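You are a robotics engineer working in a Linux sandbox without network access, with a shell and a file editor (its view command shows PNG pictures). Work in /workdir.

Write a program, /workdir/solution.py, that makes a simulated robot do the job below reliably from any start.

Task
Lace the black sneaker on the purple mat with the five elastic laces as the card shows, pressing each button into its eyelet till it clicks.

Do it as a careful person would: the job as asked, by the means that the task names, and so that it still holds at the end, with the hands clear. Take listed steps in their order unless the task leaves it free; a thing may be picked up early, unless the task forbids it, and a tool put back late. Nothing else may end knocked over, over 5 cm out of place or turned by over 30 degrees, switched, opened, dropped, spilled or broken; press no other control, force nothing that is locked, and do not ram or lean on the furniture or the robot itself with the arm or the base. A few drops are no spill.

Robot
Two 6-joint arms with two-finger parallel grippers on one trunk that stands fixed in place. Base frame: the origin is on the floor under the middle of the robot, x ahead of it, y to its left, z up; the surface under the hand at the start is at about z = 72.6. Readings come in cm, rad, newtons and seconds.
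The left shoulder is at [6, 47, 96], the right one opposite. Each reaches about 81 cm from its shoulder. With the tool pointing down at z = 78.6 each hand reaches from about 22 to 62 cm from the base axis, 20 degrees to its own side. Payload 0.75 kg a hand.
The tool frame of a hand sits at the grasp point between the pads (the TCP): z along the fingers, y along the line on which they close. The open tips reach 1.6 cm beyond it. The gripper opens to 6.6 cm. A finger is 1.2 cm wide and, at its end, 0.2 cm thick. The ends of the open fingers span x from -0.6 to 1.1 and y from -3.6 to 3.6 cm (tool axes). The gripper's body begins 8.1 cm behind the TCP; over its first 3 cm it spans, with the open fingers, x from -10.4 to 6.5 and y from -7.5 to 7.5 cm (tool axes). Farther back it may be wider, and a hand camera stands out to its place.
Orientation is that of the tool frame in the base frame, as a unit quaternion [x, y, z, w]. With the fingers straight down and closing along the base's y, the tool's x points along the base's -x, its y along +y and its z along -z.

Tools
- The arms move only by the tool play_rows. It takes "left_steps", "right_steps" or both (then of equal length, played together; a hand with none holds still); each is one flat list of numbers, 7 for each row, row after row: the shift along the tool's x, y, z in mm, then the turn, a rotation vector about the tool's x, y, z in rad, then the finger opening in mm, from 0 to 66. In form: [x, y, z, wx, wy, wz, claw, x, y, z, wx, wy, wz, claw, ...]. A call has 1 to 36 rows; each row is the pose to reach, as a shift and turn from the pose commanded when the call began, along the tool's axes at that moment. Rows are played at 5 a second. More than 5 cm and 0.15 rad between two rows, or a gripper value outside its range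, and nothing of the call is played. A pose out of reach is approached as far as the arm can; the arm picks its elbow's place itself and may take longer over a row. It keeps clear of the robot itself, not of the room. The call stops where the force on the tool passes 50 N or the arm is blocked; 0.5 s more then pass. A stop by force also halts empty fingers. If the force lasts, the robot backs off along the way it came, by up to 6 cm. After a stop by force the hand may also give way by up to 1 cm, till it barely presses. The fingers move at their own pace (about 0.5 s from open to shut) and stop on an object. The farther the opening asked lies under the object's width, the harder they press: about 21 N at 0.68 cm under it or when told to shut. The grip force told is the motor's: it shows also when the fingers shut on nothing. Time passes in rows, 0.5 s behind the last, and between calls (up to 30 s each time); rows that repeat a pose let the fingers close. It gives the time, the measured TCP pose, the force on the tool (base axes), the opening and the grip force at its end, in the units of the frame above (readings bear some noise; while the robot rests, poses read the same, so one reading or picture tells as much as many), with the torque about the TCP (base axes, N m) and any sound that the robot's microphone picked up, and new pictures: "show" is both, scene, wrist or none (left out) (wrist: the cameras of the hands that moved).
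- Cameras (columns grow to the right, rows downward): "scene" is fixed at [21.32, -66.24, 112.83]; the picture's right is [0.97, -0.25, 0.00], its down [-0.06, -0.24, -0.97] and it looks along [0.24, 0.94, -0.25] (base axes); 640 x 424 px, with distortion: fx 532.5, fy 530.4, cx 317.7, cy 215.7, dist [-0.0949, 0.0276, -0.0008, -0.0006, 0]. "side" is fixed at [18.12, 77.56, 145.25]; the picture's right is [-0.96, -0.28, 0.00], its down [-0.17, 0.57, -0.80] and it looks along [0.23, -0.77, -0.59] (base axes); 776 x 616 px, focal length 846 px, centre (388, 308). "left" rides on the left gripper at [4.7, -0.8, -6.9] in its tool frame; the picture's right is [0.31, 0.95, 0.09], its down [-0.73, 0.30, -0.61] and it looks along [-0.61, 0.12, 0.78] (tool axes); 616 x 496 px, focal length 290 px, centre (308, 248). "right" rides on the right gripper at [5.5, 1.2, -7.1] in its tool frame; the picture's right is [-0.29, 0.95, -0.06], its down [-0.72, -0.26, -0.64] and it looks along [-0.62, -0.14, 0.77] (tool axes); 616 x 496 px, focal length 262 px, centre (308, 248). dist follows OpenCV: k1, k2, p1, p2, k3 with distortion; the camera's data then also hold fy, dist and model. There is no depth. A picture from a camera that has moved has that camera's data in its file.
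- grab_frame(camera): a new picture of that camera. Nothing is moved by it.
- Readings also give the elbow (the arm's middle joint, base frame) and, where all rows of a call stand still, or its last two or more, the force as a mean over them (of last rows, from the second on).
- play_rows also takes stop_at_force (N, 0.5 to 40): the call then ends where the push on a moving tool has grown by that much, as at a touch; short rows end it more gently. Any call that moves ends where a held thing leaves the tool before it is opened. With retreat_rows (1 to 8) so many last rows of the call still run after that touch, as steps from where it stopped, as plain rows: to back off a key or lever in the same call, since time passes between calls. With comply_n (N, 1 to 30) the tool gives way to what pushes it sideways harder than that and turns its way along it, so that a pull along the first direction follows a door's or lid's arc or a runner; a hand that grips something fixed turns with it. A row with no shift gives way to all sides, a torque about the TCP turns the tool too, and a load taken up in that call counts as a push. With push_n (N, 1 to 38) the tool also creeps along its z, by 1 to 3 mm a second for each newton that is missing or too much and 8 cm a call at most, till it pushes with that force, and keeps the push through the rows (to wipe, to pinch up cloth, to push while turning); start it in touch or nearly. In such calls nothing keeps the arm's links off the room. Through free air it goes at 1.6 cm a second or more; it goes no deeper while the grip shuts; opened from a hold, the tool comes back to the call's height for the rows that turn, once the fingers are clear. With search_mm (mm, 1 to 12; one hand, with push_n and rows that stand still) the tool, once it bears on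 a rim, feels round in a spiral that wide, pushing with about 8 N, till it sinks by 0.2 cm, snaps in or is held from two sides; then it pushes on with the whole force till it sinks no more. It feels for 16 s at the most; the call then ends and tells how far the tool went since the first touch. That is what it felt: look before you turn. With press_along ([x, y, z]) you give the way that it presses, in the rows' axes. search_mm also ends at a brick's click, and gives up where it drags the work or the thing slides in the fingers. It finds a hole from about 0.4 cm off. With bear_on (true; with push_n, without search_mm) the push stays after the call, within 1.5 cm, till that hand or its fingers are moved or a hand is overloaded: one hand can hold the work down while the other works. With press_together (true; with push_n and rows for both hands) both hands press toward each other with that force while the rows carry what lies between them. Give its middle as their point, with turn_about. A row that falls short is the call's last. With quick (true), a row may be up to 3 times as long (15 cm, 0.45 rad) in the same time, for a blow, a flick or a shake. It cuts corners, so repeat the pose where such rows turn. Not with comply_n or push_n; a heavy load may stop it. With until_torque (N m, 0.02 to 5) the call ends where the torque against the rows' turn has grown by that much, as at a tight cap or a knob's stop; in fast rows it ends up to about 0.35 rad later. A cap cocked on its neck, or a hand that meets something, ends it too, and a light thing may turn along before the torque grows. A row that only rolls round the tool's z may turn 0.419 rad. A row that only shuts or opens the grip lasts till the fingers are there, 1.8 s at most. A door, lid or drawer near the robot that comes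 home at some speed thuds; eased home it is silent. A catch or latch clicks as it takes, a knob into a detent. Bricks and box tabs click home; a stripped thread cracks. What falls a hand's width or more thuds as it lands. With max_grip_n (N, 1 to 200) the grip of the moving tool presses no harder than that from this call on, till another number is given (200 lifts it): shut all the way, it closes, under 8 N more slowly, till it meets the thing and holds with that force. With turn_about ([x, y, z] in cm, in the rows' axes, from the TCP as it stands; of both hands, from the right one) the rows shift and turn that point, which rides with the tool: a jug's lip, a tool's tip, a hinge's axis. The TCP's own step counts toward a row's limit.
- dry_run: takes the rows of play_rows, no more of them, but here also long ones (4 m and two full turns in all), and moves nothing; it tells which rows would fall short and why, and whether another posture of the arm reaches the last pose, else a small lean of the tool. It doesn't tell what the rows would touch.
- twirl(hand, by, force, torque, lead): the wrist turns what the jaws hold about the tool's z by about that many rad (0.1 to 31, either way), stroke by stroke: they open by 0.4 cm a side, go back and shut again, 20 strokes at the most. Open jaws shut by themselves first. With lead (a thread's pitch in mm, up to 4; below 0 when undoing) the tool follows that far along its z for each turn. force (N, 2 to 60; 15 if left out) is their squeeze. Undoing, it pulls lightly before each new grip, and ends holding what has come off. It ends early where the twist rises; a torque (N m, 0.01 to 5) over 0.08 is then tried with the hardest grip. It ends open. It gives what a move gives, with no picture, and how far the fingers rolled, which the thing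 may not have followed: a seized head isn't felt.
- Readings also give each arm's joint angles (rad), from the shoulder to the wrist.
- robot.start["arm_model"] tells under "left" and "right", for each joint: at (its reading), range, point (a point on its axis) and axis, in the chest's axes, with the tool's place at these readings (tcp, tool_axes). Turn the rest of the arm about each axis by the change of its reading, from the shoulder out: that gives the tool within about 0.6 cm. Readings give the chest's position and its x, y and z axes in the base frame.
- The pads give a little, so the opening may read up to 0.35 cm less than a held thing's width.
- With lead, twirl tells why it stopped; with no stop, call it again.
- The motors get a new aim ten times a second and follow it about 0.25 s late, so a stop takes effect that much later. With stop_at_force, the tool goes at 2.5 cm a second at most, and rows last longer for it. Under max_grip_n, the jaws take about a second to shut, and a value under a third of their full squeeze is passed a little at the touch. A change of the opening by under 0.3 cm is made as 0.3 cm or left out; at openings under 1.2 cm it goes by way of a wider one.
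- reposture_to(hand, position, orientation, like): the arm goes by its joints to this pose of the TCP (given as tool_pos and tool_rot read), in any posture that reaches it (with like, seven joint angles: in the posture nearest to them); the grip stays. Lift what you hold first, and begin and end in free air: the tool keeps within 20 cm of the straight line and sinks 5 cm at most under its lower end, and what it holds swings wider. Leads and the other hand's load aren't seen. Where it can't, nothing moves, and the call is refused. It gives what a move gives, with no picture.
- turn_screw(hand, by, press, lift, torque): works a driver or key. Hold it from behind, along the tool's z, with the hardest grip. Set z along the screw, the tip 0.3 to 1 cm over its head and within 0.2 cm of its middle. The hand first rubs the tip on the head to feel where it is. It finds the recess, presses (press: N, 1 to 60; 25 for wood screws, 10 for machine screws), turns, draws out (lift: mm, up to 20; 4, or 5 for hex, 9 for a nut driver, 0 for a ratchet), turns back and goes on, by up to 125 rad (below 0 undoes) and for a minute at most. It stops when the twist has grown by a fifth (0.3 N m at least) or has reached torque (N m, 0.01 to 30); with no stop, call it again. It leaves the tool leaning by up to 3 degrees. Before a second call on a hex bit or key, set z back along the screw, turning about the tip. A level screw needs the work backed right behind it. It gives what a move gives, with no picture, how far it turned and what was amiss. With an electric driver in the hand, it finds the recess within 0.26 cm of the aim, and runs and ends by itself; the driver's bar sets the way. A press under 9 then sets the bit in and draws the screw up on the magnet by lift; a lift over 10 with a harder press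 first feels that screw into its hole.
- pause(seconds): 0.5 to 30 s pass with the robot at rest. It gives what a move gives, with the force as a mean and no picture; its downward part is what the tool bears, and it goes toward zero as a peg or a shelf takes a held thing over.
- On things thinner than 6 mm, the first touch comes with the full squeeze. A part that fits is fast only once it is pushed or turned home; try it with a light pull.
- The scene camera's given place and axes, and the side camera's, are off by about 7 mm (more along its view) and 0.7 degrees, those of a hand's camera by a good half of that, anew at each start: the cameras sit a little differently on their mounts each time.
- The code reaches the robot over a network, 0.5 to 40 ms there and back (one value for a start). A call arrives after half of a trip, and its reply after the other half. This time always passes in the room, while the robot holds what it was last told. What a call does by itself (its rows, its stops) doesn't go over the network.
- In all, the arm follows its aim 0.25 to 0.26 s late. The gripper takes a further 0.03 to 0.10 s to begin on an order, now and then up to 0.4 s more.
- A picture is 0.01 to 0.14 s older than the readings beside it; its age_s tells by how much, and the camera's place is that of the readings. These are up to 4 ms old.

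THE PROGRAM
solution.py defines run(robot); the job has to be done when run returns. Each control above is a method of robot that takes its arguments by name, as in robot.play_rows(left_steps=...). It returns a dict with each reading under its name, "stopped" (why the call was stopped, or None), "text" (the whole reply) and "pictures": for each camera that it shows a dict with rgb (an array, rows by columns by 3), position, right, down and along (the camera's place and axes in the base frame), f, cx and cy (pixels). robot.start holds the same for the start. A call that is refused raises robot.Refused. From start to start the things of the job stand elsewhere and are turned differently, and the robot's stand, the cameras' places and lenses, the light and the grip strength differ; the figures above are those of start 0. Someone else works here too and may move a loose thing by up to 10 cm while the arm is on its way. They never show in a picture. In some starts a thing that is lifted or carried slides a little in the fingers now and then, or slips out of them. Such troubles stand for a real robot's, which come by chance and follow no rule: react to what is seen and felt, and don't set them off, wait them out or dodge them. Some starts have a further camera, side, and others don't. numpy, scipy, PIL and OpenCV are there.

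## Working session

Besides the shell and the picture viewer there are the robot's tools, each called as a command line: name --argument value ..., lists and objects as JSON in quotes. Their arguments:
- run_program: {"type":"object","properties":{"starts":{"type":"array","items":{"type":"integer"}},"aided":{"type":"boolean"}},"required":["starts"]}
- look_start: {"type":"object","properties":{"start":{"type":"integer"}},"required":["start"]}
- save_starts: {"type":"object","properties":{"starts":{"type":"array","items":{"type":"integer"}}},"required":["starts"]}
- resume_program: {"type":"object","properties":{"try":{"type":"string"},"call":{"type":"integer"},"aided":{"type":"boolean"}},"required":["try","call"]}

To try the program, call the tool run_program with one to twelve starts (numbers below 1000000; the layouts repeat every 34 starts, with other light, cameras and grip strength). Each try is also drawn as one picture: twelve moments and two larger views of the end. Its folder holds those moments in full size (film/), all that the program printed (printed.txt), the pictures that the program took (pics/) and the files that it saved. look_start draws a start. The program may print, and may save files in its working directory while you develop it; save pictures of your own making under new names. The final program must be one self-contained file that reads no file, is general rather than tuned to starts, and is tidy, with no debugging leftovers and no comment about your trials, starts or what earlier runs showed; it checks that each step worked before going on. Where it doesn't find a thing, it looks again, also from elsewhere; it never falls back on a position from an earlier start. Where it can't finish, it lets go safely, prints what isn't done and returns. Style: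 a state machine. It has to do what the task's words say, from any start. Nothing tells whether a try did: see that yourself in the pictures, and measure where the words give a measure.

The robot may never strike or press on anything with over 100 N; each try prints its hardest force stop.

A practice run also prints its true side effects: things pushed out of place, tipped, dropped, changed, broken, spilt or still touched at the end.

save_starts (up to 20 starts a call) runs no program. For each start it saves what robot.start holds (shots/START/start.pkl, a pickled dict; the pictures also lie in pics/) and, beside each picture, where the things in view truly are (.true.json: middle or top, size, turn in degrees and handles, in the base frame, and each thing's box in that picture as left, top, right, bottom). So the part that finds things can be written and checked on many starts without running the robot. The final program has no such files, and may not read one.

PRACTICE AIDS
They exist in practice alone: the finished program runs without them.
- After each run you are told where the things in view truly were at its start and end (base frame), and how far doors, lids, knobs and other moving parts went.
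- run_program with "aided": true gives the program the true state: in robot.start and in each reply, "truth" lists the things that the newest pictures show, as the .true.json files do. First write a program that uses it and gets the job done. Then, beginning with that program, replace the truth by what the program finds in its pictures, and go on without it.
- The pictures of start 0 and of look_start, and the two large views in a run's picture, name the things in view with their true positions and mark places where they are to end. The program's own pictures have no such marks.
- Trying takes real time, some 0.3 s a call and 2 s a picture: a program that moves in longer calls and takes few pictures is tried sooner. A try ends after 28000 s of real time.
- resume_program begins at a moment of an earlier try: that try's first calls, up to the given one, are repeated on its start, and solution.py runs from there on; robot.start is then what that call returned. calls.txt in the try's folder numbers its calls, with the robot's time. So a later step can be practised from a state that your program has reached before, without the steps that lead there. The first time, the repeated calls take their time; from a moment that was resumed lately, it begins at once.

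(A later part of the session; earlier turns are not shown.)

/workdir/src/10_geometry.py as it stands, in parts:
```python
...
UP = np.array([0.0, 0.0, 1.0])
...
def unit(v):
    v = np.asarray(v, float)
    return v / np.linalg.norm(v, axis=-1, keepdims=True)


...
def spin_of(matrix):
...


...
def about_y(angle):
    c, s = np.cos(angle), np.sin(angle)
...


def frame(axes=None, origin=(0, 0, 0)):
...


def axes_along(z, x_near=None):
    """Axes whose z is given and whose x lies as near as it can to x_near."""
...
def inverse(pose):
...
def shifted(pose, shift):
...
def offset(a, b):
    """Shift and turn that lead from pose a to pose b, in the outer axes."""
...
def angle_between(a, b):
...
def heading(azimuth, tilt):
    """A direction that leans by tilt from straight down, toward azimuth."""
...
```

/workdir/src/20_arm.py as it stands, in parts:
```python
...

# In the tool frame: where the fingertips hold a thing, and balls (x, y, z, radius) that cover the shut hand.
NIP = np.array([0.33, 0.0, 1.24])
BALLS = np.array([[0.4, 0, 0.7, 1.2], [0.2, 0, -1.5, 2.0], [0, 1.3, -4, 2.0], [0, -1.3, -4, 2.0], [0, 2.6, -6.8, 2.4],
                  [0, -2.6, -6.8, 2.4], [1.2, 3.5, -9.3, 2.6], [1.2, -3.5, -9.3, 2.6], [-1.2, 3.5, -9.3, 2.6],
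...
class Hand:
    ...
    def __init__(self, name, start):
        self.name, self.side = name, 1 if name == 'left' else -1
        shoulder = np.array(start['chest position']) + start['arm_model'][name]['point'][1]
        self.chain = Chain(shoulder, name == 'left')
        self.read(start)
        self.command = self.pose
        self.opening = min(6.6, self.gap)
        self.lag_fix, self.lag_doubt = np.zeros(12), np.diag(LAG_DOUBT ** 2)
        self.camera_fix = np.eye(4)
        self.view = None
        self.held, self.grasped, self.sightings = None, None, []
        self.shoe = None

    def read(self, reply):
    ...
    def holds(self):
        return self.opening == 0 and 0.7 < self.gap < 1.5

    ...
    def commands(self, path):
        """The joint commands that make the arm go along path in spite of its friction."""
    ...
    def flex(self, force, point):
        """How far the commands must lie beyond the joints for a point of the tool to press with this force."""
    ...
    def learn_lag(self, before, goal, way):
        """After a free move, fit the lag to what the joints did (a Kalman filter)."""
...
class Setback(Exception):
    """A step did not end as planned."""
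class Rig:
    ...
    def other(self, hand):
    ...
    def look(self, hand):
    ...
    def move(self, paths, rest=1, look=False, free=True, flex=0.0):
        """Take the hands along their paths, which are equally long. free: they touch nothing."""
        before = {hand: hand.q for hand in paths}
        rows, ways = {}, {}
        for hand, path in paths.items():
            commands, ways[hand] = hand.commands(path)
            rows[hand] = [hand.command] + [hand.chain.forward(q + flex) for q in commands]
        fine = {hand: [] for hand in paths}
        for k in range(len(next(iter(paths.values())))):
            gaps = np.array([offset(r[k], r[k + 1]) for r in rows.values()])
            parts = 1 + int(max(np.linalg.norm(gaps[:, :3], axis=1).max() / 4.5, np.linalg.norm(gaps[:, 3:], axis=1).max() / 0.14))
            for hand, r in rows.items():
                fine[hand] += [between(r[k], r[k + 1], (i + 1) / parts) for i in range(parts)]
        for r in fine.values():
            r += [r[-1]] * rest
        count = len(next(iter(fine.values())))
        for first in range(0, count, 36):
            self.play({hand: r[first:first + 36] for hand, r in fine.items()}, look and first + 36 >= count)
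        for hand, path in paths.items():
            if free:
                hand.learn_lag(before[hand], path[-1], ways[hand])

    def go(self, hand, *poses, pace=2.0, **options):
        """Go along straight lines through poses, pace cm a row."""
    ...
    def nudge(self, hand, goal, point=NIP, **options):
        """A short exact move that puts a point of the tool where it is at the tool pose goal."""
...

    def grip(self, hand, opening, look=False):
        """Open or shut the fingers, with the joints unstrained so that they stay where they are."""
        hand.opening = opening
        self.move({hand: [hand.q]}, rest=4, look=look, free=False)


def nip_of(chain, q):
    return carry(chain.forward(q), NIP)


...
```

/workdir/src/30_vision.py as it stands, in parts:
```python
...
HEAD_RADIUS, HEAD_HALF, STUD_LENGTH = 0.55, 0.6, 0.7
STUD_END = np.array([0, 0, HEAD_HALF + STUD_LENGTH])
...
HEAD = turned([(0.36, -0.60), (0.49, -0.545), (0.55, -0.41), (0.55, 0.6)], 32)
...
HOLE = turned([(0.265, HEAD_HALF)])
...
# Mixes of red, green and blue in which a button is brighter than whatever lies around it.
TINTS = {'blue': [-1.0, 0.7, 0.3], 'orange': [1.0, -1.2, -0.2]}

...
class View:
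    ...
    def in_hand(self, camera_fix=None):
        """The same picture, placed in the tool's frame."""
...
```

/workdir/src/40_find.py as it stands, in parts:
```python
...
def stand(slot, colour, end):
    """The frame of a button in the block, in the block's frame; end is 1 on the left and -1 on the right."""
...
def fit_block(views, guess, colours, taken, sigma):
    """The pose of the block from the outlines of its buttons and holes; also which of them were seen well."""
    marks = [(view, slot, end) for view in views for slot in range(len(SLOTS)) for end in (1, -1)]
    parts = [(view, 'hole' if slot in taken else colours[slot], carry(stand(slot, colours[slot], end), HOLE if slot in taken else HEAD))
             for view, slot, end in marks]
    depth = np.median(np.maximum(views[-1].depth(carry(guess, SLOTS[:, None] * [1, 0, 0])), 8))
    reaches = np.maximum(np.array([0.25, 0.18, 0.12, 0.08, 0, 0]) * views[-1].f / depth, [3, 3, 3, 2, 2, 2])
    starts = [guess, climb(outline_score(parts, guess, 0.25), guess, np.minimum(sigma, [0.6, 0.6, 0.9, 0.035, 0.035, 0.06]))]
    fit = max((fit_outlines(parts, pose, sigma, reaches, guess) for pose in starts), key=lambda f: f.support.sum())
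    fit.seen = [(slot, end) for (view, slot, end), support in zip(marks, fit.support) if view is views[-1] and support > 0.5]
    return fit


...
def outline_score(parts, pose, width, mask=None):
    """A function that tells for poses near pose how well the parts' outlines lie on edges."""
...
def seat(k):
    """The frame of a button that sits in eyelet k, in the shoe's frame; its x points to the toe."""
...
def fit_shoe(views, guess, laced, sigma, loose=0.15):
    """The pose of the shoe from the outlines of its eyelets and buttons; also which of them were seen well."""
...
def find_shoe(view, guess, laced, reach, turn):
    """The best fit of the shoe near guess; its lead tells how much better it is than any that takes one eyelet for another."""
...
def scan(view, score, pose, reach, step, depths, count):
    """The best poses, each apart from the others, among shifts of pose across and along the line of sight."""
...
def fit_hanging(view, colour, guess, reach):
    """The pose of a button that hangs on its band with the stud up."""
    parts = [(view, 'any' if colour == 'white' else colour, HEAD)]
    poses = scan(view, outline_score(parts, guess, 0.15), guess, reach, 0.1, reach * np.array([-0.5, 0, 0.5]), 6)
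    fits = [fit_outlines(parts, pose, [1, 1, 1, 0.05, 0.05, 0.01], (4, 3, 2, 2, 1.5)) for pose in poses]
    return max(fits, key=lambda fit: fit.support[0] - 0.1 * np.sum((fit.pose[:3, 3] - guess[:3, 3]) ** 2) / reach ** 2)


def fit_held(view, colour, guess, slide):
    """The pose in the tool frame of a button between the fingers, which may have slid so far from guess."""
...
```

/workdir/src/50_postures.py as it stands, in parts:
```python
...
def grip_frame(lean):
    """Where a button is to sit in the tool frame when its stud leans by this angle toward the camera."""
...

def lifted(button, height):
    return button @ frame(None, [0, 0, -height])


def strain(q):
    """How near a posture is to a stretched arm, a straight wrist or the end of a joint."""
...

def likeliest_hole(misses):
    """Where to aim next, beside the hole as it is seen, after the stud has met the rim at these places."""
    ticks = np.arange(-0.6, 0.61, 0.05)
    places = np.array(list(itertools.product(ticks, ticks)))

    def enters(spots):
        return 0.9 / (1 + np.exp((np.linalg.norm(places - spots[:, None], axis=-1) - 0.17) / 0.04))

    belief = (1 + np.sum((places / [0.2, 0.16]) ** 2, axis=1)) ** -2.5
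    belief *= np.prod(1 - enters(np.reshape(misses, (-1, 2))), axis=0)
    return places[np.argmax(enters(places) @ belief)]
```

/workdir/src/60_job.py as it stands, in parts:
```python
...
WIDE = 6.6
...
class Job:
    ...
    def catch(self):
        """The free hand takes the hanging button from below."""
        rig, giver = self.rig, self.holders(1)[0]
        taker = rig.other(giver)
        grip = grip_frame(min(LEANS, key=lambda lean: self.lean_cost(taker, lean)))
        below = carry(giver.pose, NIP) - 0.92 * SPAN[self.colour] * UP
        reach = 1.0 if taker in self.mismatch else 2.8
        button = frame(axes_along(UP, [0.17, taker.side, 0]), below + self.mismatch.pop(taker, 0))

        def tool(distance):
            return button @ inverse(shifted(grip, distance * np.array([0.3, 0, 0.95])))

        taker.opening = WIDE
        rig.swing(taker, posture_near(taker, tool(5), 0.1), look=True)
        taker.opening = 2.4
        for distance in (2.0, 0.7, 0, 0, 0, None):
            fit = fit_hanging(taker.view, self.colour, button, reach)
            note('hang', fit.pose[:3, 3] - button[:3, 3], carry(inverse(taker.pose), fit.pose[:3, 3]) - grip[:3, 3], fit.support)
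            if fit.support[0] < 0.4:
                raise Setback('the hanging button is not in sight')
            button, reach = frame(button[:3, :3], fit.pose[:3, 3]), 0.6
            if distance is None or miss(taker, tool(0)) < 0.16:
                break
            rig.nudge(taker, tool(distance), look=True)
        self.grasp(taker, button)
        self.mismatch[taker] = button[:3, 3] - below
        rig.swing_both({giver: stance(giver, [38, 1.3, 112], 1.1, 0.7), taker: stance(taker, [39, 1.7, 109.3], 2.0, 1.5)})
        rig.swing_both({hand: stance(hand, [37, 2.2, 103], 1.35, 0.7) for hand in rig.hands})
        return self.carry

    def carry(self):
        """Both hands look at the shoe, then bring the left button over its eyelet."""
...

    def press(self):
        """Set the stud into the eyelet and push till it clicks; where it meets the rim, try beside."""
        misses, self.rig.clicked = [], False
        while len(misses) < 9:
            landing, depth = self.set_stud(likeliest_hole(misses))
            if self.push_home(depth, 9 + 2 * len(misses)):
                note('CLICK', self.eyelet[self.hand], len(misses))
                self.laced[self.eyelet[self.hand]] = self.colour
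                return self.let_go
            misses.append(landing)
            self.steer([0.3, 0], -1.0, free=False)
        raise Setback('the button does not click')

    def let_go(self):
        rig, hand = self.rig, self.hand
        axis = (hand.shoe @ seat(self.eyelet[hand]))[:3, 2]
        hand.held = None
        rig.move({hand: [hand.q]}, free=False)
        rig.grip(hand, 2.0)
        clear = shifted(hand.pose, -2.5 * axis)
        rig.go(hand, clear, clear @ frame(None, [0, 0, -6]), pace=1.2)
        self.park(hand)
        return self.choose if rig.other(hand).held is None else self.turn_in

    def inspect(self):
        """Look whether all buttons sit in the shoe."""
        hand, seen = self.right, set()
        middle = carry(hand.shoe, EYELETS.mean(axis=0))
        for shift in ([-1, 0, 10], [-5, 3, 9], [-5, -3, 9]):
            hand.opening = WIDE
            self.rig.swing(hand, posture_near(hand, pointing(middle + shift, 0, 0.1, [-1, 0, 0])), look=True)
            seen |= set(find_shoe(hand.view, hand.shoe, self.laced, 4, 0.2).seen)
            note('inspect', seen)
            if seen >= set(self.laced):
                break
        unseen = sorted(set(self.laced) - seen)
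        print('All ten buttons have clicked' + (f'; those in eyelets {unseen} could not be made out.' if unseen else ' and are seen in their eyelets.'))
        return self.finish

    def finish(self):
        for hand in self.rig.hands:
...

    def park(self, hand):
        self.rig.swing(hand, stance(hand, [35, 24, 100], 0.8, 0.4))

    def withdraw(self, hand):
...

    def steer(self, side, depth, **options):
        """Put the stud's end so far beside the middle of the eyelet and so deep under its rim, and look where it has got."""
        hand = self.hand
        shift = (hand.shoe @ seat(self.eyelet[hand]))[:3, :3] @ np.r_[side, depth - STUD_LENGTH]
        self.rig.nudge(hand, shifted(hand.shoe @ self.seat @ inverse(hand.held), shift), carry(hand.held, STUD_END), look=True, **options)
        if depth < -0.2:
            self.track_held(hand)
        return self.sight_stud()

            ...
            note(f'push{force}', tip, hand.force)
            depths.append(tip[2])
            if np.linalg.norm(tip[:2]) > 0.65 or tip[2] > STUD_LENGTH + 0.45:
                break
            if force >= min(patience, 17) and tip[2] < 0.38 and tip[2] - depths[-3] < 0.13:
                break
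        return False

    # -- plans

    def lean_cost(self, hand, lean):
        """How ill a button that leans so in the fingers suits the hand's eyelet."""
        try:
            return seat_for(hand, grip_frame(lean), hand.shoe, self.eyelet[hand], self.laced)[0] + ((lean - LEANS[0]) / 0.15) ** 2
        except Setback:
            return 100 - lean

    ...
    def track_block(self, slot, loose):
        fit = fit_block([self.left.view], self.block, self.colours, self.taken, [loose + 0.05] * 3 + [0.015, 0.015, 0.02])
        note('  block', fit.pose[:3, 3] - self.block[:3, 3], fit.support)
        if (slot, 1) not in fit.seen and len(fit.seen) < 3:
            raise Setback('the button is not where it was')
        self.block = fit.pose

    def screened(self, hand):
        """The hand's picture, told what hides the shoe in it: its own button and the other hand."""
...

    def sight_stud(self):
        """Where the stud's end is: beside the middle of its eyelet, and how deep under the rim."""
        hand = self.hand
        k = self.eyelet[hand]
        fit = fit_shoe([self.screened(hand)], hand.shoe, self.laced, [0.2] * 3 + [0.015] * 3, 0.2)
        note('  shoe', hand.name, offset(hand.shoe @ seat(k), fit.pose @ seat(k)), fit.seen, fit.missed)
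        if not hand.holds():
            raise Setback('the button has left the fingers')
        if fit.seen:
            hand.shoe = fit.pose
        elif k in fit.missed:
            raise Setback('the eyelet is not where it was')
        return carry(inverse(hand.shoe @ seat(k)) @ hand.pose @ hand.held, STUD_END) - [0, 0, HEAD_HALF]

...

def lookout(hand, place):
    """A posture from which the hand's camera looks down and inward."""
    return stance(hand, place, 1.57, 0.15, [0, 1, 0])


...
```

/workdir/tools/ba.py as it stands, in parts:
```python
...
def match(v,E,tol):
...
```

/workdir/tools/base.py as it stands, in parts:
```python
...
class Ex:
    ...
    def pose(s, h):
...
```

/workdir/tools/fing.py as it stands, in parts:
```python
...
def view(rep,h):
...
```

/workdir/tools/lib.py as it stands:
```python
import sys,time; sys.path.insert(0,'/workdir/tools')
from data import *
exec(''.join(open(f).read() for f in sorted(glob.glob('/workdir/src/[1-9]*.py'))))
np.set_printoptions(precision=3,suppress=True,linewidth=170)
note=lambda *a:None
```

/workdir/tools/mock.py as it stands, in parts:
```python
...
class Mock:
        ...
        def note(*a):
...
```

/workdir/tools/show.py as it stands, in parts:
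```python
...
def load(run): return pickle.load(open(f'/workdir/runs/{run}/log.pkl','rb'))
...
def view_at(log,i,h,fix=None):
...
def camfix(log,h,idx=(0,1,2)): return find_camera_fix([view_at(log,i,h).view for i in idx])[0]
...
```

```bash
cd /workdir; cat > tools/t_held.py <<'E'
exec(open('/workdir/tools/show.py').read())
import re,os
def periods(run):
    """(hand, colour, first held pose, [(call, view)])"""
    f=f'/tmp/held_{run}.pkl'
    if os.path.exists(f): return pickle.load(open(f,'rb'))
    log=load(run); out=[]; fix={h:camfix(log,h,(0,1)) for h in ('left','right')}
    for l in open(f'/workdir/runs/{run}/debug.txt'):
        m=re.match(r'\[(\d+) t=\S+\] grasped (\S+) \S+ \[(.*?)\] \[(.*?)\]',l)
        if m:
            i=int(m[1]); h=m[2]; held=frame(about_y(np.radians(float(m[4].split()[1]))),np.array(m[3].split(),float)); idx=[]
            H=view_at(log,i,h); c=min([x for x in log[i][2]['truth'] if 'button' in x['name']],key=lambda x:np.linalg.norm(x['centre']-carry(H.pose,NIP)))['name'].split()[0]
            for j in range(i,len(log)):
                if log[j][2].get(h+'_finger_gap',1)>1.5 or len(idx)>=9: break
                if h in log[j][2]['pictures']: idx.append((j,view_at(log,j,h,fix[h]).view))
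            out.append((h,c,held,idx))
    pickle.dump(out,open(f,'wb')); return out
RUNS=['017_start%d'%n for n in (35,36,38,41,45,63)]
def test(fn,only=None):
    for run in RUNS:
        for h,c,held,idx in periods(run):
            if len(idx)<5 or only and c not in only: continue
            row=[]; sup=[]
            for j,v in idx:
                v.layers={}; f=fit_held(v,c,held,0.4) if fn is None else fn(v,c,held); e=v.in_hand().eye
                tip=carry(f.pose,STUD_END); ac=unit(np.cross(carry(held,STUD_END)-e,[0,1,0])); sup.append(f.support[0])
                row.append(f'{-(tip-carry(held,STUD_END))@ac*100:.0f}/{np.degrees(spin_of(f.pose[:3,:3])[1]):.0f}')
            print(run[9:],h[0]+str(idx[0][0]),c[0],f'{np.degrees(spin_of(held[:3,:3])[1]):.0f}',' '.join(row),'s%.2f'%np.mean(sup))
if __name__=='__main__':
    test(None)
    TINTS['orange']=[1,-0.2,-0.8]; print(); test(None,['orange'])
E
time python3 tools/t_held.py
```

```text
35 l11 b 21 5/18 5/21 8/20 4/19 9/21 7/21 6/20 6/21 2/20 s0.82
35 r19 b 29 -3/27 -5/29 -2/28 -4/28 -3/28 -4/28 -2/28 -4/27 -1/28 s0.93
36 l12 b 21 1/20 5/22 8/24 8/23 9/23 7/23 11/23 7/23 -1/19 s0.98
36 r21 b 21 6/23 5/23 7/23 5/21 9/23 6/22 7/21 9/24 5/23 s0.96
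36 l86 b 22 -7/23 -3/22 -1/24 -1/23 -3/22 -3/22 -5/21 -5/23 -3/22 s0.77
36 r96 b 21 5/24 4/23 7/23 3/22 3/23 15/23 13/21 16/21 17/24 s0.89
36 l150 o 22 -1/21 -2/22 -0/22 2/21 3/23 3/24 -1/22 -2/22 2/24 s0.71
36 r433 o 21 1/21 13/23 13/24 12/23 10/23 13/23 8/22 8/22 6/23 s0.55
38 l26 b 21 1/21 14/24 17/24 16/23 12/22 12/22 15/23 13/23 15/23 s0.88
38 r34 b 20 15/20 20/23 20/23 16/22 19/23 22/24 15/20 16/21 15/20 s0.92
38 l96 b 22 -9/20 2/24 -1/25 -0/24 -0/23 -5/23 -5/22 -3/22 -3/21 s0.84
38 r106 b 21 -2/22 -2/22 -4/23 1/23 -2/23 -4/21 -3/22 -4/20 -1/22 s0.89
41 l11 b 21 -4/17 10/24 11/24 11/24 8/22 11/23 12/25 8/22 9/22 s0.95
41 r19 b 28 8/30 6/29 6/29 6/28 7/29 6/28 1/26 1/27 4/29 s0.95
41 l96 b 22 0/18 8/22 11/23 5/22 6/21 7/21 7/22 2/19 7/21 s0.88
41 r106 b 21 -12/22 -9/24 -11/24 -10/24 -11/23 -9/24 -11/23 -11/23 -11/24 s0.96
41 l260 o 21 -1/21 3/25 2/23 4/23 -5/22 2/23 0/23 -5/21 -5/20 s0.73
41 r269 o 21 1/23 8/25 1/24 4/24 -3/22 -2/22 -4/21 -0/24 -5/23 s0.72
41 l319 o 21 -3/20 2/22 2/23 -2/24 2/24 2/19 4/19 4/23 -1/21 s0.52
41 r349 o 21 -1/21 2/23 -1/23 7/25 2/23 2/23 -1/21 2/23 1/23 s0.71
45 l11 b 21 4/22 6/25 2/24 4/24 -6/18 4/23 2/24 -3/19 -4/22 s0.94
45 r21 b 28 -4/29 -3/29 -7/28 -5/28 -4/29 -4/29 -3/29 -2/29 -6/29 s0.97
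45 l112 b 22 5/23 3/23 -1/22 -1/21 4/23 -1/21 2/23 2/22 -1/20 s0.82
45 r121 b 20 -1/23 -3/21 -3/22 2/22 -0/22 -3/22 -2/21 -1/21 -4/20 s0.95
45 l191 o 20 5/19 -2/17 9/21 -3/18 5/18 -0/18 1/19 -1/19 -1/19 s0.67
45 r201 o 21 13/24 6/20 8/20 9/21 9/22 6/20 9/22 10/22 8/22 s0.85
45 l247 o 21 3/20 43/22 -2/21 0/19 4/21 12/20 -44/20 4/19 11/21 s0.48
45 r256 o 21 3/22 7/23 8/23 7/23 6/23 7/22 4/21 5/22 2/21 s0.84
45 l308 w 22 -3/21 2/22 -3/22 4/24 3/22 2/20 2/22 0/22 1/22 s0.90
45 r316 w 21 7/21 5/21 8/21 5/21 8/22 7/21 10/21 10/21 8/21 s0.97
63 l11 b 22 -2/20 3/25 6/25 4/24 1/23 4/23 2/23 -3/21 1/21 s0.96
63 r19 b 21 8/24 17/23 14/21 20/22 19/22 17/21 19/23 19/23 19/22 s0.97
63 l55 b 21 0/22 0/24 2/24 -0/21 -1/22 1/23 -3/22 -1/22 -6/20 s0.82
63 r64 b 21 12/24 28/25 26/24 30/25 25/22 22/23 23/22 27/25 23/22 s0.84
63 l102 o 22 -4/20 3/24 2/22 0/22 -0/22 3/25 -0/22 -5/19 -2/22 s0.73
63 r110 o 21 2/24 1/21 -6/18 -3/20 -4/19 -9/17 -3/20 -7/19 -1/22 s0.74
63 l145 o 22 -7/20 3/24 1/23 2/25 -15/23 -2/22 -5/24 5/22 6/23 s0.59
63 r154 o 21 -2/22 0/21 0/24 -3/21 -6/22 -5/20 -4/22 -0/23 -6/21 s0.75
63 l189 w 21 -7/19 -0/23 -4/22 -2/22 -2/23 -4/21 -3/22 -1/23 -2/23 s0.90
63 r198 w 21 -7/20 -10/21 -5/23 -5/23 -5/24 -8/20 -9/20 -12/21 -8/21 s0.93

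36 l150 o 22 -5/19 -2/22 -0/22 2/21 2/23 2/23 -2/22 -1/22 1/24 s0.98
36 r433 o 21 3/22 13/23 13/24 12/23 10/23 14/23 8/22 8/22 6/23 s0.63
41 l260 o 21 -3/20 4/23 2/23 3/22 -4/22 3/23 -1/22 -3/20 -3/21 s0.99
41 r269 o 21 5/24 7/24 1/24 3/23 -2/23 -4/21 -3/22 -1/22 -2/23 s0.95
41 l319 o 21 -3/20 -3/21 3/24 -2/24 3/24 -0/23 2/23 4/23 -2/21 s0.79
41 r349 o 21 5/24 -6/21 -4/22 3/23 1/23 1/23 1/23 2/23 0/23 s0.81
45 l191 o 20 6/20 -2/17 -4/16 1/19 4/17 -0/17 -1/17 -1/17 -3/17 s0.82
45 r201 o 21 11/21 7/21 8/21 8/21 8/21 8/21 9/22 10/23 9/22 s0.98
45 l247 o 21 3/20 0/20 -2/20 1/20 -0/22 -41/20 -2/17 -40/19 0/18 s0.58
45 r256 o 21 8/23 6/23 6/23 7/23 6/23 7/22 5/22 5/22 2/21 s0.89
63 l102 o 22 -3/21 3/24 2/23 0/22 1/23 3/25 -0/22 -4/19 -1/22 s0.97
63 r110 o 21 2/23 2/22 -5/19 -3/19 -4/19 -10/17 -7/17 -7/18 -2/21 s0.93
63 l145 o 22 -6/20 3/25 1/25 2/24 -2/24 0/22 1/22 1/25 -1/25 s0.78
63 r154 o 21 -3/21 -3/22 -0/24 -4/22 -6/21 -5/20 -6/22 -0/24 -8/20 s0.89
real	0m9.955s
user	0m9.059s
sys	0m1.095s
```

```bash
cd /workdir; python3 tools/pr.py 017_start63 017_start45 017_start41 017_start38 017_start35 | cut -c1-120
```

```text
== 017_start63
28 land -9,4 d-1 | 26 59 @-2,-6 F11 CLICK 4 0
42 land 2,-9 d17 | 41 75 @-11,-4 F10 CLICK 8 0
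75 land -12,-11 d9 | 10 32 75 @-5,0 F13 CLICK 3 0
90 land 9,2 d23 | 40 64 @-18,3 F9 CLICK 9 0
120 land -1,-10 d-4 | 22 59 @2,-3 F10 CLICK 2 0
132 land -5,3 d8 | 37 72 79 @-2,-4 F14 CLICK 6 0
164 land -6,-10 d1 | 9 57 @4,1 F10 CLICK 1 0
176 land 9,-4 d5 | 33 72 96 @-13,-6 F19 CLICK 7 0
209 land 5,-26 d2 | -1 -4 @3,-22 F17 
220 land -8,-20 d-6 | -1 -2 -1 @-8,-21 F19 
229 land 5,0 d2 | 29 75 @2,-2 F11 CLICK 0 2
245 land -12,16 d-2 | 0 40 68 @3,7 F15 CLICK 5 0
== 017_start45
30 land 5,1 d12 | 21 24 @-9,-3 F13 
37 land -4,-7 d3 | 13 26 31 39 68 @-9,2 F20 CLICK 4 1
52 land -7,9 d12 | 13 16 @-20,1 F15 
61 land -1,14 d16 | 30 35 55 @-2,-2 F17 CLICK 8 1
132 land 7,-18 d17 | 20 42 66 82 @-8,9 F21 CLICK 3 0
148 land -9,13 d25 | 23 25 @-26,17 F17 
157 land 13,-6 d4 | 24 24 25 @13,-17 F16 
165 land -1,-15 d28 | 35 38 39 36 @-26,-15 F23 
174 land -4,3 d15 | 43 59 62 64 70 90 @-10,-5 F20 CLICK 9 3
213 land 11,-12 d30 | 39 53 53 63 69 72 83 @-15,2 F27 CLICK 2 0
230 land 4,5 d17 | 30 42 44 49 53 52 69 @-15,-3 F25 CLICK 6 0
269 land -5,-21 d10 | 11 12 @-17,-20 F18 
278 land -6,6 d-12 | 20 29 37 43 64 @-3,1 F21 CLICK 1 1
293 land 17,-1 d23 | 50 60 66 68 101 @-19,-11 F22 CLICK 7 0
328 land 4,-7 d4 | 9 30 30 33 @1,5 F24 
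338 land 81,36 d87 | 88 @57,38 F14 SETBACK the eyelet is not where it was
350 land 9,-6 d-27 | -18 -15 @24,-8 F16 
359 land 2,-9 d3 | 6 5 4 @-2,-10 F20 
369 land 4,-5 d-17 | -14 0 0 -4 @29,2 F20 
379 land 27,-6 d34 | 44 45 46 42 47 47 78 @-1,-1 F26 CLICK 0 3
398 land 9,24 d5 | 2 2 @4,31 F18 
405 land -4,11 d-26 | 5 4 5 @20,11 F22 
415 land 3,17 d11 | 13 13 13 @-9,17 F22 
425 land 17,3 d22 | 36 58 79 @1,-2 F19 CLICK 5 3
== 017_start41
29 land -11,-5 d10 | 10 11 @-21,2 F14 
38 land -4,1 d-8 | 11 17 28 32 33 @-3,1 F22 
52 land 12,-50 d-41 | 36 @62,-64 F0 
62 land 7,-21 d4 | 11 22 35 43 75 @-7,1 F23 CLICK 4 3
79 land -4,14 d17 | 22 32 40 43 47 82 @-10,-7 F21 CLICK 8 0
115 land -2,-11 d-4 | 12 20 29 36 37 @-4,2 F23 SETBACK the eyelet is not where it was
132 land -20,-17 d7 | 8 6 @-26,-14 F16 
139 land -1,-4 d-6 | 12 24 33 36 @-4,-4 F21 SETBACK the eyelet is not where it was
153 land -5,-10 d-7 | 8 26 28 30 @0,-1 F22 SETBACK the eyelet is not where it was
169 land -9,-8 d0 | 7 22 28 35 @-4,-9 F20 SETBACK the eyelet is not where it was
183 land -6,-8 d-1 | 3 20 28 32 @1,-5 F21 SETBACK the eyelet is not where it was
200 land -22,-4 d-1 | 0 7 @-15,-5 F14 
210 land -1,-20 d6 | 6 15 30 32 38 @-2,-3 F24 SETBACK the eyelet is not where it was
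227 land 2,-5 d-1 | 12 21 26 35 69 @-1,-3 F21 CLICK 3 0
244 land 7,9 d30 | 34 45 49 49 52 72 @-9,1 F22 CLICK 9 0
278 land -8,-5 d-6 | 5 10 27 32 60 @-1,-2 F21 CLICK 2 0
295 land -15,5 d20 | 24 24 @-29,4 F17 
302 land 6,19 d22 | 31 37 45 50 53 53 86 @-12,-8 F26 CLICK 6 1
360 land -4,-10 d7 | 14 15 @-21,-10 F18 
370 land 3,-12 d10 | 17 29 31 37 @-7,-4 F23 
381 land -12,-1 d7 | 13 28 32 36 @-7,-4 F22 
391 land 9,-1 d3 | 15 24 30 32 @-1,1 F22 
402 land 8,-14 d17 | 31 31 34 40 61 @-1,-1 F22 CLICK 1 4
421 land 9,16 d8 | 9 10 @1,13 F16 
431 land -2,12 d22 | 24 39 39 43 47 51 51 67 @-16,-8 F32 SETBACK the eyelet is not where it was
== 017_start38
44 land 4,2 d12 | 20 25 28 @4,1 F19 SETBACK the eyelet is not where it was
61 land 6,-10 d4 | 17 26 33 40 72 @-5,0 F20 CLICK 4 0
79 land -14,20 d7 | 14 28 34 38 40 42 77 @-7,-4 F25 CLICK 8 0
117 land 1,2 d-22 | 2 3 3 @18,2 F17 
126 land 5,1 d4 | 15 19 34 38 40 42 75 @-6,-1 F25 CLICK 3 1
145 land -6,11 d18 | 26 33 38 @-12,3 F18 SETBACK the eyelet is not where it was
164 land 5,9 d-1 | 23 23 23 @-3,5 F16 
173 land -6,1 d10 | 29 39 44 51 56 71 72 75 @-12,-8 F33 SETBACK the eyelet is not where it was
193 land 10,-4 d36 | 63 71 69 68 195 @31,-64 F3 SETBACK a move was stopped (stopped in row 7 (right hand): the arm was b
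223 land -14,-7 d17 | 18 19 @-31,-15 F15 
232 land -21,6 d15 | 17 25 41 44 46 48 46 48 @-22,-1 F34 SETBACK the eyelet is not where it was
252 land 3,7 d7 | 25 28 29 @-20,-11 F17 
262 land -11,1 d1 | 19 20 18 @-27,-13 F17 
270 land 3,-9 d7 | 24 25 23 @-26,-20 F19 
282 land -6,-2 d16 | 18 17 35 41 47 62 61 64 @-18,-4 F36 SETBACK the eyelet is not where it was
309 land 18,-8 d23 | 98 @-33,-3 F17 SETBACK the eyelet is not where it was
323 land 7,-16 d21 | 25 31 @-13,-10 F15 
334 land -16,1 d-3 | 23 34 36 46 52 52 72 72 @-15,-12 F30 SETBACK the eyelet is not where it was
366 land 47,-72 d272 | 286 @-9,-66 F30 SETBACK the eyelet is not where it was
409 land 1,-25 d16 | 14 14 @-16,-30 F17 
420 land -3,-26 d11 | 19 17 13 @-16,-29 F21 
430 land 41,-21 d20 | 19 67 @18,-92 F12 
441 land 0,-12 d15 | 19 20 20 20 @-14,-25 F24 
454 land 8,-3 d5 | 19 20 21 19 @-9,-27 F23 
467 land -9,-6 d18 | 21 20 20 19 @-28,-13 F22 
476 land 2,7 d11 | 22 23 25 26 @-9,-18 F20 
488 land -13,3 d19 | 32 33 30 32 @-28,-13 F22 
499 land 17,-7 d18 | 21 19 19 18 @-10,-28 F21 SETBACK the button does not click
== 017_start35
29 land 0,-10 d2 | 22 35 57 78 @-3,0 F18 CLICK 4 0
44 land 8,18 d23 | 31 42 53 78 @-6,-5 F20 CLICK 8 0
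```

```bash
cd /workdir; grep -c "search_mm\|push_n" runs/*/calls.txt tools/e*.py | grep -v ":0"; python3 - <<'E'
import pickle,glob
for r in sorted(glob.glob('/workdir/runs/0*/log.pkl')):
    if '017' in r: continue
    log=pickle.load(open(r,'rb'))
    for i,(n,kw,rep) in enumerate(log):
        if 'push_n' in kw: print(r[14:26],i,{k:v for k,v in kw.items() if 'steps' not in k and k not in('show','press_along')},(rep['stopped'] or '')[:200],rep.get('heard'), [l[:300] for l in rep['text'].split('\n') if 'felt' in l or 'touch' in l][:1])
E
```

```text
(no output)
```

```bash
cd /workdir; python3 tools/tt.py 017_start41 left 113 123; python3 tools/tr.py 017_start41 108 125 sneaker 0.1; python3 tools/tt.py 017_start38 right 171 184;  python3 tools/tr.py 017_start38 165 195 sneaker 0.1; python3 - <<'E'
import pickle
log=pickle.load(open('/workdir/runs/017_start41/log.pkl','rb'))
print(log[116][2]['text'][:1500]); print([k for k in log[116][2]])
E
```

```text
113 [42.2, -2.9, 82.9] 28 [ 0.93 -0.45  1.25] 0.95 32.6 [-6.  9.  3.] 
114 [42.3, -3.0, 82.6] 29 [ 0.95 -0.42  1.27] 0.95 32.9 [-8. 11.  2.] 
115 [42.5, -3.0, 82.5] 29 [ 0.96 -0.38  1.28] 0.95 33.3 [-8. 12.  4.] 
116 [42.6, -3.1, 82.4] 29 [ 0.95 -0.46  1.27] 0.95 33.0 [-7. 12.  8.] 
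117 [42.6, -3.0, 82.3] 29 [ 0.95 -0.37  1.23] 0.95 32.9 [-6.  7. 14.] 
118 [42.6, -3.1, 82.2] 29 [ 0.98 -0.44  1.26] 0.95 33.4 [-10.  15.  17.] 
119 [42.6, -3.1, 82.2] 29 [ 0.98 -0.43  1.2 ] 0.95 32.8 [-4.  5. 21.] 
120 [42.7, -3.1, 82.2] 29 [ 0.89 -0.45  1.24] 0.95 32.8 [-8. 12. 23.] 
121 [41.9, -2.4, 82.2] 27 [ 0.95 -0.43  1.28] 0.95 32.7 [ 12. -17. -11.] 
122 [41.8, -2.2, 82.3] 26 [ 0.92 -0.43  1.27] 0.95 33.8 [  4.  -5. -12.] 
123 [41.8, -2.2, 82.3] 26 [ 0.92 -0.41  1.28] 0.95 32.9 [  4.  -6. -12.] 
121 [42.1 -5.0 78.1]/0/-177.0  
122 [41.9 -4.9 78.1]/0/-177.0  
171 [45.0, -2.4, 83.9] 42 [ 0.7  -0.3   1.63] 0.96 32.8 [-2. -2.  2.] 
172 [44.9, -2.4, 83.5] 42 [ 0.73 -0.35  1.65] 0.96 33.4 [-8. -7.  4.] 
173 [45.2, -2.1, 83.4] 42 [ 0.78 -0.28  1.71] 0.96 33.2 [-10.  -8.   4.] 
174 [45.3, -2.1, 83.2] 42 [ 0.75 -0.3   1.64] 0.96 32.9 [-11. -12.   9.] 
175 [45.2, -2.0, 83.1] 42 [ 0.77 -0.35  1.63] 0.96 32.9 [-12. -14.  16.] 
176 [45.3, -1.9, 83.1] 42 [ 0.72 -0.29  1.63] 0.96 32.7 [-12. -15.  18.] 
177 [45.3, -1.8, 83.0] 42 [ 0.74 -0.3   1.68] 0.96 33.5 [ -5. -12.  21.] 
178 [45.3, -1.8, 83.0] 42 [ 0.73 -0.31  1.62] 0.96 33.2 [-15. -19.  23.] 
179 [45.3, -1.7, 82.9] 43 [ 0.71 -0.32  1.62] 0.96 32.8 [ -6. -12.  25.] 
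180 [45.3, -1.7, 82.9] 43 [ 0.71 -0.33  1.6 ] 0.96 32.6 [-12. -19.  29.] 
181 [45.3, -1.7, 82.9] 43 [ 0.7  -0.34  1.54] 0.96 32.7 [ -7. -17.  33.] 
182 [44.7, -3.2, 82.9] 41 [ 0.72 -0.33  1.68] 0.96 32.7 [12. 13. -6.] 
183 [44.7, -3.2, 82.9] 41 [ 0.73 -0.33  1.67] 0.96 32.7 [12. 12. -6.] 
184 [44.7, -3.2, 82.9] 41 [ 0.73 -0.32  1.68] 0.96 32.7 [11. 12. -5.] 
167 [42.6 0.5 78.7]/0/-168.0  
168 [42.7 0.5 78.7]/0/-168.0  
182 [42.3 -0.8 78.7]/0/-172.0  
186 [42.1 -1.1 78.7]/0/-173.0  
187 [42.1 -1.9 79.2]/8/-165.0  
188 [41.9 -4.1 79.4]/10/-159.0  
189 [41.6 -4.8 79.2]/6/-162.0  
190 [41.7 -5.0 79.3]/9/-160.0  
191 [41.7 -4.9 79.4]/9/-160.0  
193 [42.3 -4.8 79.7]/16/-158.0  
194 [42.4 -4.8 79.8]/16/-157.0  
time_s: 210.8
left_tool_pos: [42.71, -1.96, 83.59]
left_tool_rot: [-0.144, 0.943, -0.198, 0.227]
left_contact_force: [-7.3, 12.3, 8.0]
left_wrist_torque: [-0.23, -0.06, -0.12]
left_finger_gap: 0.95
left_grip_force: 33.0
left_joint angles: [1.007, 0.726, 0.0, 1.351, -0.487, 0.553, 1.66]
left_elbow: [18.99, 26.39, 114.49]
right_tool_pos: [43.82, -8.13, 86.06]
right_tool_rot: [-0.023, 0.956, 0.289, 0.034]
right_contact_force: [-6.5, -5.6, 2.0]
right_wrist_torque: [-0.1, 0.27, 0.13]
right_finger_gap: 0.95
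right_grip_force: 33.1
right_joint angles: [0.648, 0.546, 0.0, 1.583, 0.682, 0.71, 0.138]
right_elbow: [22.5, -34.48, 118.52]
left joints allow a turn about the tool's z of: [4.712, -1.396]
chest position: [-0.01, 0.02, 95.99]
chest axes: [[1.0, 0.0, 0.0001], [0.0, 1.0, -0.0001], [-0.0001, 0.0001, 1.0]]
['stopped', 'text', 'time_s', 'left_tool_pos', 'left_tool_rot', 'left_contact_force', 'left_wrist_torque', 'left_finger_gap', 'left_grip_force', 'left_joint angles', 'left_elbow', 'right_tool_pos', 'right_tool_rot', 'right_contact_force', 'right_wrist_torque', 'right_finger_gap', 'right_grip_force', 'right_joint angles', 'right_elbow', "left joints allow a turn about the tool's z of", 'chest position', 'chest axes', 'truth', 'pictures']
```

```bash
cd /workdir; mkdir -p old/v017; cp src/* old/v017/; python3 - <<'E'
def sub(p,*pairs):
    s=open(p).read()
    for a,b in pairs:
        assert a in s,(p,a)
        s=s.replace(a,b)
    open(p,'w').write(s)
def span(p,a,b,new):
    s=open(p).read(); i=s.index(a); j=s.index(b,i); open(p,'w').write(s[:i]+new+s[j:])
open('tools/ed.py','w').write('''def sub(p,*pairs):
    p='/workdir/'+p; s=open(p).read()
    for a,b in pairs:
        assert a in s,(p,a)
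        s=s.replace(a,b)
    open(p,'w').write(s)
def span(p,a,b,new):
    p='/workdir/'+p; s=open(p).read(); i=s.index(a); j=s.index(b,i); open(p,'w').write(s[:i]+new+s[j:])
G,A,V,F,P,J=['src/%s.py'%n for n in ('10_geometry','20_arm','30_vision','40_find','50_postures','60_job')]
''')
exec(open('tools/ed.py').read())
sub(V,("""TINTS = {'blue': [-1.0, 0.7, 0.3], 'orange': [1.0, -1.2, -0.2]}""",
"""TINTS = {'blue': [-1.0, 0.7, 0.3], 'orange': [1.0, -0.2, -0.8], 'redder than wood': [1.0, -1.2, -0.2]}
ON_WOOD = {'blue': 'blue', 'orange': 'redder than wood', 'white': 'white'}
IN_AIR = {'blue': ['blue', 'any'], 'orange': ['orange', 'any'], 'white': ['any']}"""))
sub(F,("parts = [(view, 'hole' if slot in taken else colours[slot], carry(stand(slot, colours[slot], end), HOLE if slot in taken else HEAD))\n             for view, slot, end in marks]",
"parts = [(view, 'hole' if slot in taken else ON_WOOD[colours[slot]],\n              carry(stand(slot, colours[slot], end), HOLE if slot in taken else HEAD)) for view, slot, end in marks]"),
("""    parts = [(view, 'any' if colour == 'white' else colour, HEAD)]
    poses = scan(view, outline_score(parts, guess""","""    parts = [(view, layer, HEAD) for layer in IN_AIR[colour]]
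    poses = scan(view, outline_score(parts[:1], guess"""),
("fit.support[0] - 0.1 * np.sum","fit.support.mean() - 0.1 * np.sum"))
sub(A,("        self.command = self.pose\n","        self.command, self.way = self.pose, np.zeros(6)\n"),
("0.7 < self.gap < 1.5","0.5 < self.gap < 1.5"),
("""        rows, ways = {}, {}
""","""        rows = {}
"""),("commands, ways[hand] = hand.commands(path)","commands, hand.way = hand.commands(path)"),
("hand.learn_lag(before[hand], path[-1], ways[hand])","hand.learn_lag(before[hand], path[-1], hand.way)"))
span(A,"    def grip(self","\n\ndef nip_of",'''    def bear(self, hand, point, way, force):
        """Urge a point of the tool one way, with this force, and look."""
        self.move({hand: [hand.q + hand.step(0.25 * way, point)]}, look=True, free=False, flex=hand.flex(force, point))

    def grip(self, hand, opening, look=False, lean=0.0, rest=4):
        """Set the fingers, with the joints so little strained that they stay; lean keeps a part of their last strain."""
        hand.opening = opening
        self.move({hand: [hand.q + 0.002 * lean * np.sign(hand.way)]}, rest=rest, look=look, free=False)
''')
sub(J,("fit.support[0] < 0.4","fit.support.max() < 0.6"),
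("""        if (slot, 1) not in fit.seen and len(fit.seen) < 3:""","""        if (slot, 1) not in fit.seen and len(fit.seen) < 2:"""),
("""    def park(self, hand):
""","""    def park(self, hand):
        hand.opening = WIDE
"""))
span(J,"    def press(self):","    def inspect(self):",'''    def press(self):
        """Set the stud into the eyelet and push till it clicks; where it meets the rim, try beside."""
        misses, self.rig.clicked = [], False
        while len(misses) < 9:
            landing = self.set_stud(likeliest_hole(misses))
            for patience in (13 + 4 * (len(misses) > 2), np.inf):
                if self.push_home(patience):
                    note('CLICK', self.eyelet[self.hand], len(misses))
                    self.laced[self.eyelet[self.hand]] = self.colour
                    return self.let_go
                if self.comes_free():
                    break
            else:
                return self.stamp
            misses.append(landing)
        raise Setback('the button does not click')

    def stamp(self):
        """A button that sticks half way in its eyelet is pressed home with the shut fingertips."""
        rig, hand = self.rig, self.hand
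        k = self.eyelet[hand]
        self.release(hand)
        self.laced[k], rig.clicked = self.colour, False
        for height, opening in ((2.2, 2.0), (2.2, 0.0), (1.6, 0.0), (1.2, 0.0), (0.9, 0.0)):
            hand.opening = opening
            top = carry(hand.shoe @ seat(k), [0, 0, -height])
            rig.nudge(hand, shifted(hand.pose, top - carry(hand.pose, CORNER)), CORNER, rest=3, look=True, free=height > 1.5)
            self.sight_shoe(hand)
        axis = (hand.shoe @ seat(k))[:3, 2]
        for force in pushes(axis):
            rig.bear(hand, CORNER, axis, force)
            self.sight_shoe(hand)
            corner = carry(inverse(hand.shoe @ seat(k)) @ hand.pose, CORNER)
            note('stamp', corner, hand.force)
            if rig.clicked:
                return self.let_go
            if np.linalg.norm(corner[:2]) > 0.7 or corner[2] > 0:
                break
        del self.laced[k]
        raise Setback('the button does not click')

    def let_go(self):
        rig, hand = self.rig, self.hand
        self.release(hand)
        clear = shifted(hand.pose, -2.5 * (hand.shoe @ seat(self.eyelet[hand]))[:3, 2])
        rig.go(hand, clear, clear @ frame(None, [0, 0, -6]), pace=1.2)
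        self.park(hand)
        return self.choose if rig.other(hand).held is None else self.turn_in

''')
span(J,"    def steer(self","    # -- plans",'''    def release(self, hand):
        """Ease off the push without any pull at the button, and open."""
        self.rig.grip(hand, 0.0, lean=0.7, rest=1)
        if hand.held is not None:
            hand.held = None
            self.rig.grip(hand, 2.0, lean=0.5)

    def steer(self, side, depth, **options):
        """Put the stud's end so far beside the middle of the eyelet and so deep under its rim, and look where it has got."""
        hand = self.hand
        shift = (hand.shoe @ seat(self.eyelet[hand]))[:3, :3] @ np.r_[side, depth - STUD_LENGTH]
        self.rig.nudge(hand, shifted(hand.shoe @ self.seat @ inverse(hand.held), shift), carry(hand.held, STUD_END), look=True, **options)
        return self.sight_stud()

    def set_stud(self, aim):
        """Lower the stud along the line of sight, on which it meets the hole at whatever distance that lies.

        Gives where the stud's end is seen on the eyelet's face.
        """
        hand = self.hand
        eye = carry(inverse(seat(self.eyelet[hand])) @ self.seat @ inverse(hand.held), hand.view.in_hand().eye) - STUD_END
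        slope = 0.85 * eye[:2] / eye[2]
        self.steer(aim - 0.45 * slope, -0.8)
        for _ in range(3):
            tip = self.steer(aim - 0.3 * slope, -0.3)
            note('aim', aim, tip[:2] - tip[2] * slope, tip)
            if np.linalg.norm(tip[:2] - tip[2] * slope - aim) < 0.15:
                break
        for step in range(4):
            tip = self.steer(aim + np.clip(tip[2] + 0.15, -0.35, 0.25) * slope, tip[2] + 0.25, free=False)
            landing = tip[:2] - min(tip[2], 0.25) * slope
            note('touch', landing, tip, hand.force)
            if tip[2] > 0.2 or step and np.linalg.norm(landing - aim) < 0.12:
                break
        return landing

    def push_home(self, patience):
        """Push ever harder till the button clicks. From the force patience on, give up where the stud has not sunk."""
        rig, hand = self.rig, self.hand
        axis, depths = (hand.shoe @ seat(self.eyelet[hand]))[:3, 2], []
        for force in pushes(axis):
            if rig.clicked:
                break
            rig.bear(hand, carry(hand.held, STUD_END), axis, force)
            tip = self.sight_stud()
            note(f'push{np.linalg.norm(force):.0f}', tip, hand.force, jut(hand.held))
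            depths.append(tip[2])
            if np.linalg.norm(tip[:2]) > 0.65 or tip[2] > STUD_LENGTH + 0.45 or jut(hand.held) < -0.15:
                break
            if np.linalg.norm(force) > patience - 1 and tip[2] - depths[0] < 0.06 and tip[2] < 0.45:
                break
        return rig.clicked

    def comes_free(self):
        """Lift gently: whether the stud leaves the shoe, as it does from the rim, or sticks in its eyelet."""
        hand = self.hand
        depth, height = self.sight_stud()[2], carry(hand.pose, NIP)[2]
        for force in (1, 3, 5, 7, 9):
            self.rig.bear(hand, carry(hand.held, STUD_END), UP, force * UP)
            rise = depth - self.sight_stud()[2]
            note('lift', force, rise, carry(hand.pose, NIP)[2] - height, hand.force)
            if rise > 0.3 or carry(hand.pose, NIP)[2] - height > 0.7 + 2 * max(rise, 0):
                break
        return rise > 0.3

''')
span(J,"    def sight_stud(self):","\n\ndef lookout",'''    def sight_shoe(self, hand):
        """Follow the shoe through a short move."""
        k = self.eyelet[hand]
        fit = fit_shoe([self.screened(hand)], hand.shoe, self.laced, [0.2] * 3 + [0.015] * 3, 0.2)
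        if len(fit.missed) > len(fit.seen):
            fit = find_shoe(hand.view, hand.shoe, self.laced, 1.4, 0)
        note('  shoe', hand.name, offset(hand.shoe @ seat(k), fit.pose @ seat(k)), fit.seen, fit.missed)
        if fit.seen:
            hand.shoe = fit.pose
        elif k in fit.missed and not self.rig.clicked:
            raise Setback('the eyelet is not where it was')

    def sight_stud(self):
        """Where the stud's end is: beside the middle of its eyelet, and how deep under the rim."""
        hand = self.hand
        if not hand.holds() and not self.rig.clicked:
            raise Setback('the button has left the fingers')
        self.track_held(hand)
        self.sight_shoe(hand)
        return carry(inverse(hand.shoe @ seat(self.eyelet[hand])) @ hand.pose @ hand.held, STUD_END) - [0, 0, HEAD_HALF]

    def track_held(self, hand):
        """Follow the button in the fingers by the median of its last sightings."""
        fit = fit_held(hand.view, self.colour, hand.grasped, 0.4)
        note('  held', hand.name, hand.gap, fit.pose[:3, 3], np.degrees(spin_of(fit.pose[:3, :3]))[1], carry(fit.pose, STUD_END), fit.support)
        if fit.support[0] > 0.5:
            hand.sightings = hand.sightings[-2:] + [fit.pose]
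            hand.held = sorted(hand.sightings, key=lambda pose: carry(pose, STUD_END) @ [0.93, 0, 0.37])[len(hand.sightings) // 2]
            if np.linalg.norm(carry(hand.held, STUD_END) - carry(hand.grasped, STUD_END)) > 0.25:
                hand.grasped = hand.held
''')
sub(A,("NIP = np.array([0.33, 0.0, 1.24])\n","NIP, CORNER = np.array([0.33, 0.0, 1.24]), np.array([0.8, 0.0, 1.48])\n"),
("where the fingertips hold a thing, and balls","where the fingertips hold a thing, their leading corner, and balls"))
s=open('/workdir/'+P).read()
s=s.replace('''def lifted(button''','''def jut(held):
    """How far a button's head stands out beyond the fingertips."""
    return HEAD_HALF - carry(inverse(held), CORNER)[2]


def lifted(button''').replace('''def likeliest_hole''','''def pushes(axis):
    """Ever harder forces along an eyelet's axis, steep enough to leave the shoe standing; the harder ones rock a little."""
    tilt, azimuth = angle_between(axis, -UP), np.arctan2(axis[1], axis[0])
    axes = axes_along(heading(azimuth, min(tilt, 0.5)), heading(azimuth, np.pi / 2))
    rocks = [(0, 0)] * 3 + [(0.05, 0.15), (0.05, -0.15), (0.1, 0)] * 3
    return [force * axes @ unit([*rock, 1]) for force, rock in zip((5, 9, 13, 17, 21, 25, 29, 33, 36, 36, 36), rocks)]


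def likeliest_hole''').replace("np.sum((places / [0.2, 0.16]) ** 2","np.sum(((places - [0.05, 0]) / [0.2, 0.16]) ** 2")
open('/workdir/'+P,'w').write(s)
E
cat > /tmp/a.py <<'E'
exec(open('/workdir/tools/show.py').read())
log=load('017_start36'); fix=camfix(log,'right',(0,1)); 
for h in ('left','right'):
    e=view_at(log,1,h,camfix(log,h,(0,1))).view.in_hand().eye; g=grip_frame(0.38); ac=unit(np.cross(g[:3,3]-e,[0,1,0])); print(e,ac,ac@g[:3,2],jut(g))
E
python3 /tmp/a.py; python3 tools/tt.py 017_start36 left 262 275 | cut -c1-100;  python3 tools/tt.py 017_start63 right 62 68 | cut -c1-100; python3 tools/tt.py 017_start38 left 25 31 | cut -c1-100
```

```text
[ 4.894 -1.22  -7.023] [-0.875  0.    -0.483] -0.7736310836604627 0.21265585398249287
[ 4.476  2.176 -6.381] [-0.878  0.    -0.478] -0.7695195409099121 0.21265585398249287
262 [39.8, -13.2, 81.9] 22 [0.53 0.89 1.84] 0.96 21.0 [-7. 17.  4.] 
263 [40.0, -13.2, 81.7] 22 [0.46 0.94 1.77] 0.96 20.7 [-9. 15.  5.] 
264 [40.2, -13.4, 81.7] 23 [0.48 0.93 1.81] 0.96 21.0 [-9. 17.  5.] 
265 [40.3, -13.4, 81.7] 23 [0.45 0.96 1.81] 0.96 21.2 [-11.  19.   5.] 
266 [40.3, -13.4, 81.7] 23 [0.45 0.96 1.81] 0.96 20.8 [-10.  20.   6.] 
267 [40.3, -13.5, 81.7] 20 [0.5  0.91 1.74] 0.96 21.6 [-9. 16. 12.] 
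268 [40.4, -13.5, 81.7] 17 [0.55 0.94 1.63] 0.96 20.7 [-6.  9. 14.] 
269 [40.4, -13.5, 81.8] 16 [0.49 0.93 1.49] 0.96 21.2 [-8. 16. 18.] 
270 [40.5, -13.5, 81.8] 15 [0.41 0.97 1.43] 0.96 21.0 [-8. 18. 20.] 
271 [40.5, -13.5, 81.7] 16 [0.32 0.98 1.37] 0.98 21.3 [-10.  15.  23.] 
272 [40.4, -13.5, 81.7] 20 [0.12 0.96 1.11] 0.96 21.0 [-11.  18.  25.] 
273 [40.4, -13.5, 81.7] 20 [0.12 0.96 1.11] 0.96 21.2 [-6. 11. 30.] 
274 [40.4, -13.5, 81.7] 20 [0.12 0.97 1.1 ] 0.96 21.2 [-6.  6. 36.] 
275 [39.7, -12.9, 83.7] 18 [0.18 0.87 1.13] 0.96 21.2 [  7. -20.  -5.] 
62 [39.1, -0.3, 112.2] 180 [ 0.85 -0.01  1.52] 2.36 0.0 [ 9. 11. -8.] 
63 [39.1, -0.3, 112.2] 180 [0.71 0.04 1.49] 2.36 0.1 [12. 12. -7.] 
64 [39.1, -0.3, 112.2] 179 [ 0.58 -0.08  1.55] 0.96 33.4 [-2. -2. -0.] 
65 [38.7, -1.7, 109.3] 78 [0.52 0.19 1.56] 0.96 32.8 [ 1. -0. -0.] 
66 [36.6, -2.0, 102.5] 32 [0.49 0.35 1.4 ] 0.96 32.5 [9. 8. 1.] 
67 [38.9, -19.5, 89.0] 42 [0.48 0.11 1.55] 0.96 33.2 [2. 2. 5.] 
68 [40.6, -18.1, 86.4] 38 [0.57 0.12 1.55] 0.96 33.0 [-7. -6.  2.] 
25 [39.7, 20.6, 75.2] 0 [ 0.93 -1.16  1.42] 2.61 0.1 [-7.  6.  5.] 
26 [39.7, 20.5, 75.2] 1 [ 0.91 -1.25  1.42] 0.96 32.7 [-1.  0.  1.] 
27 [40.9, 16.8, 82.2] 1 [ 0.58 -1.09  1.42] 0.96 32.9 [-1.  1. -8.] 
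28 [40.9, 20.3, 94.5] 18 [ 0.41 -0.36  1.86] 0.96 32.7 [11. -7. -0.] 
29 [38.7, -1.2, 117.7] 31 [-0.2  -0.58  1.92] 0.96 33.4 [ -9.  13. -10.] 
30 [38.7, -1.2, 117.7] 31 [-0.17 -0.57  1.9 ] 0.96 33.4 [ -9.  12. -10.] 
31 [38.7, -1.2, 117.7] 31 [-0.17 -0.57  1.9 ] 0.96 33.4 [ -8.  13. -10.] 
```

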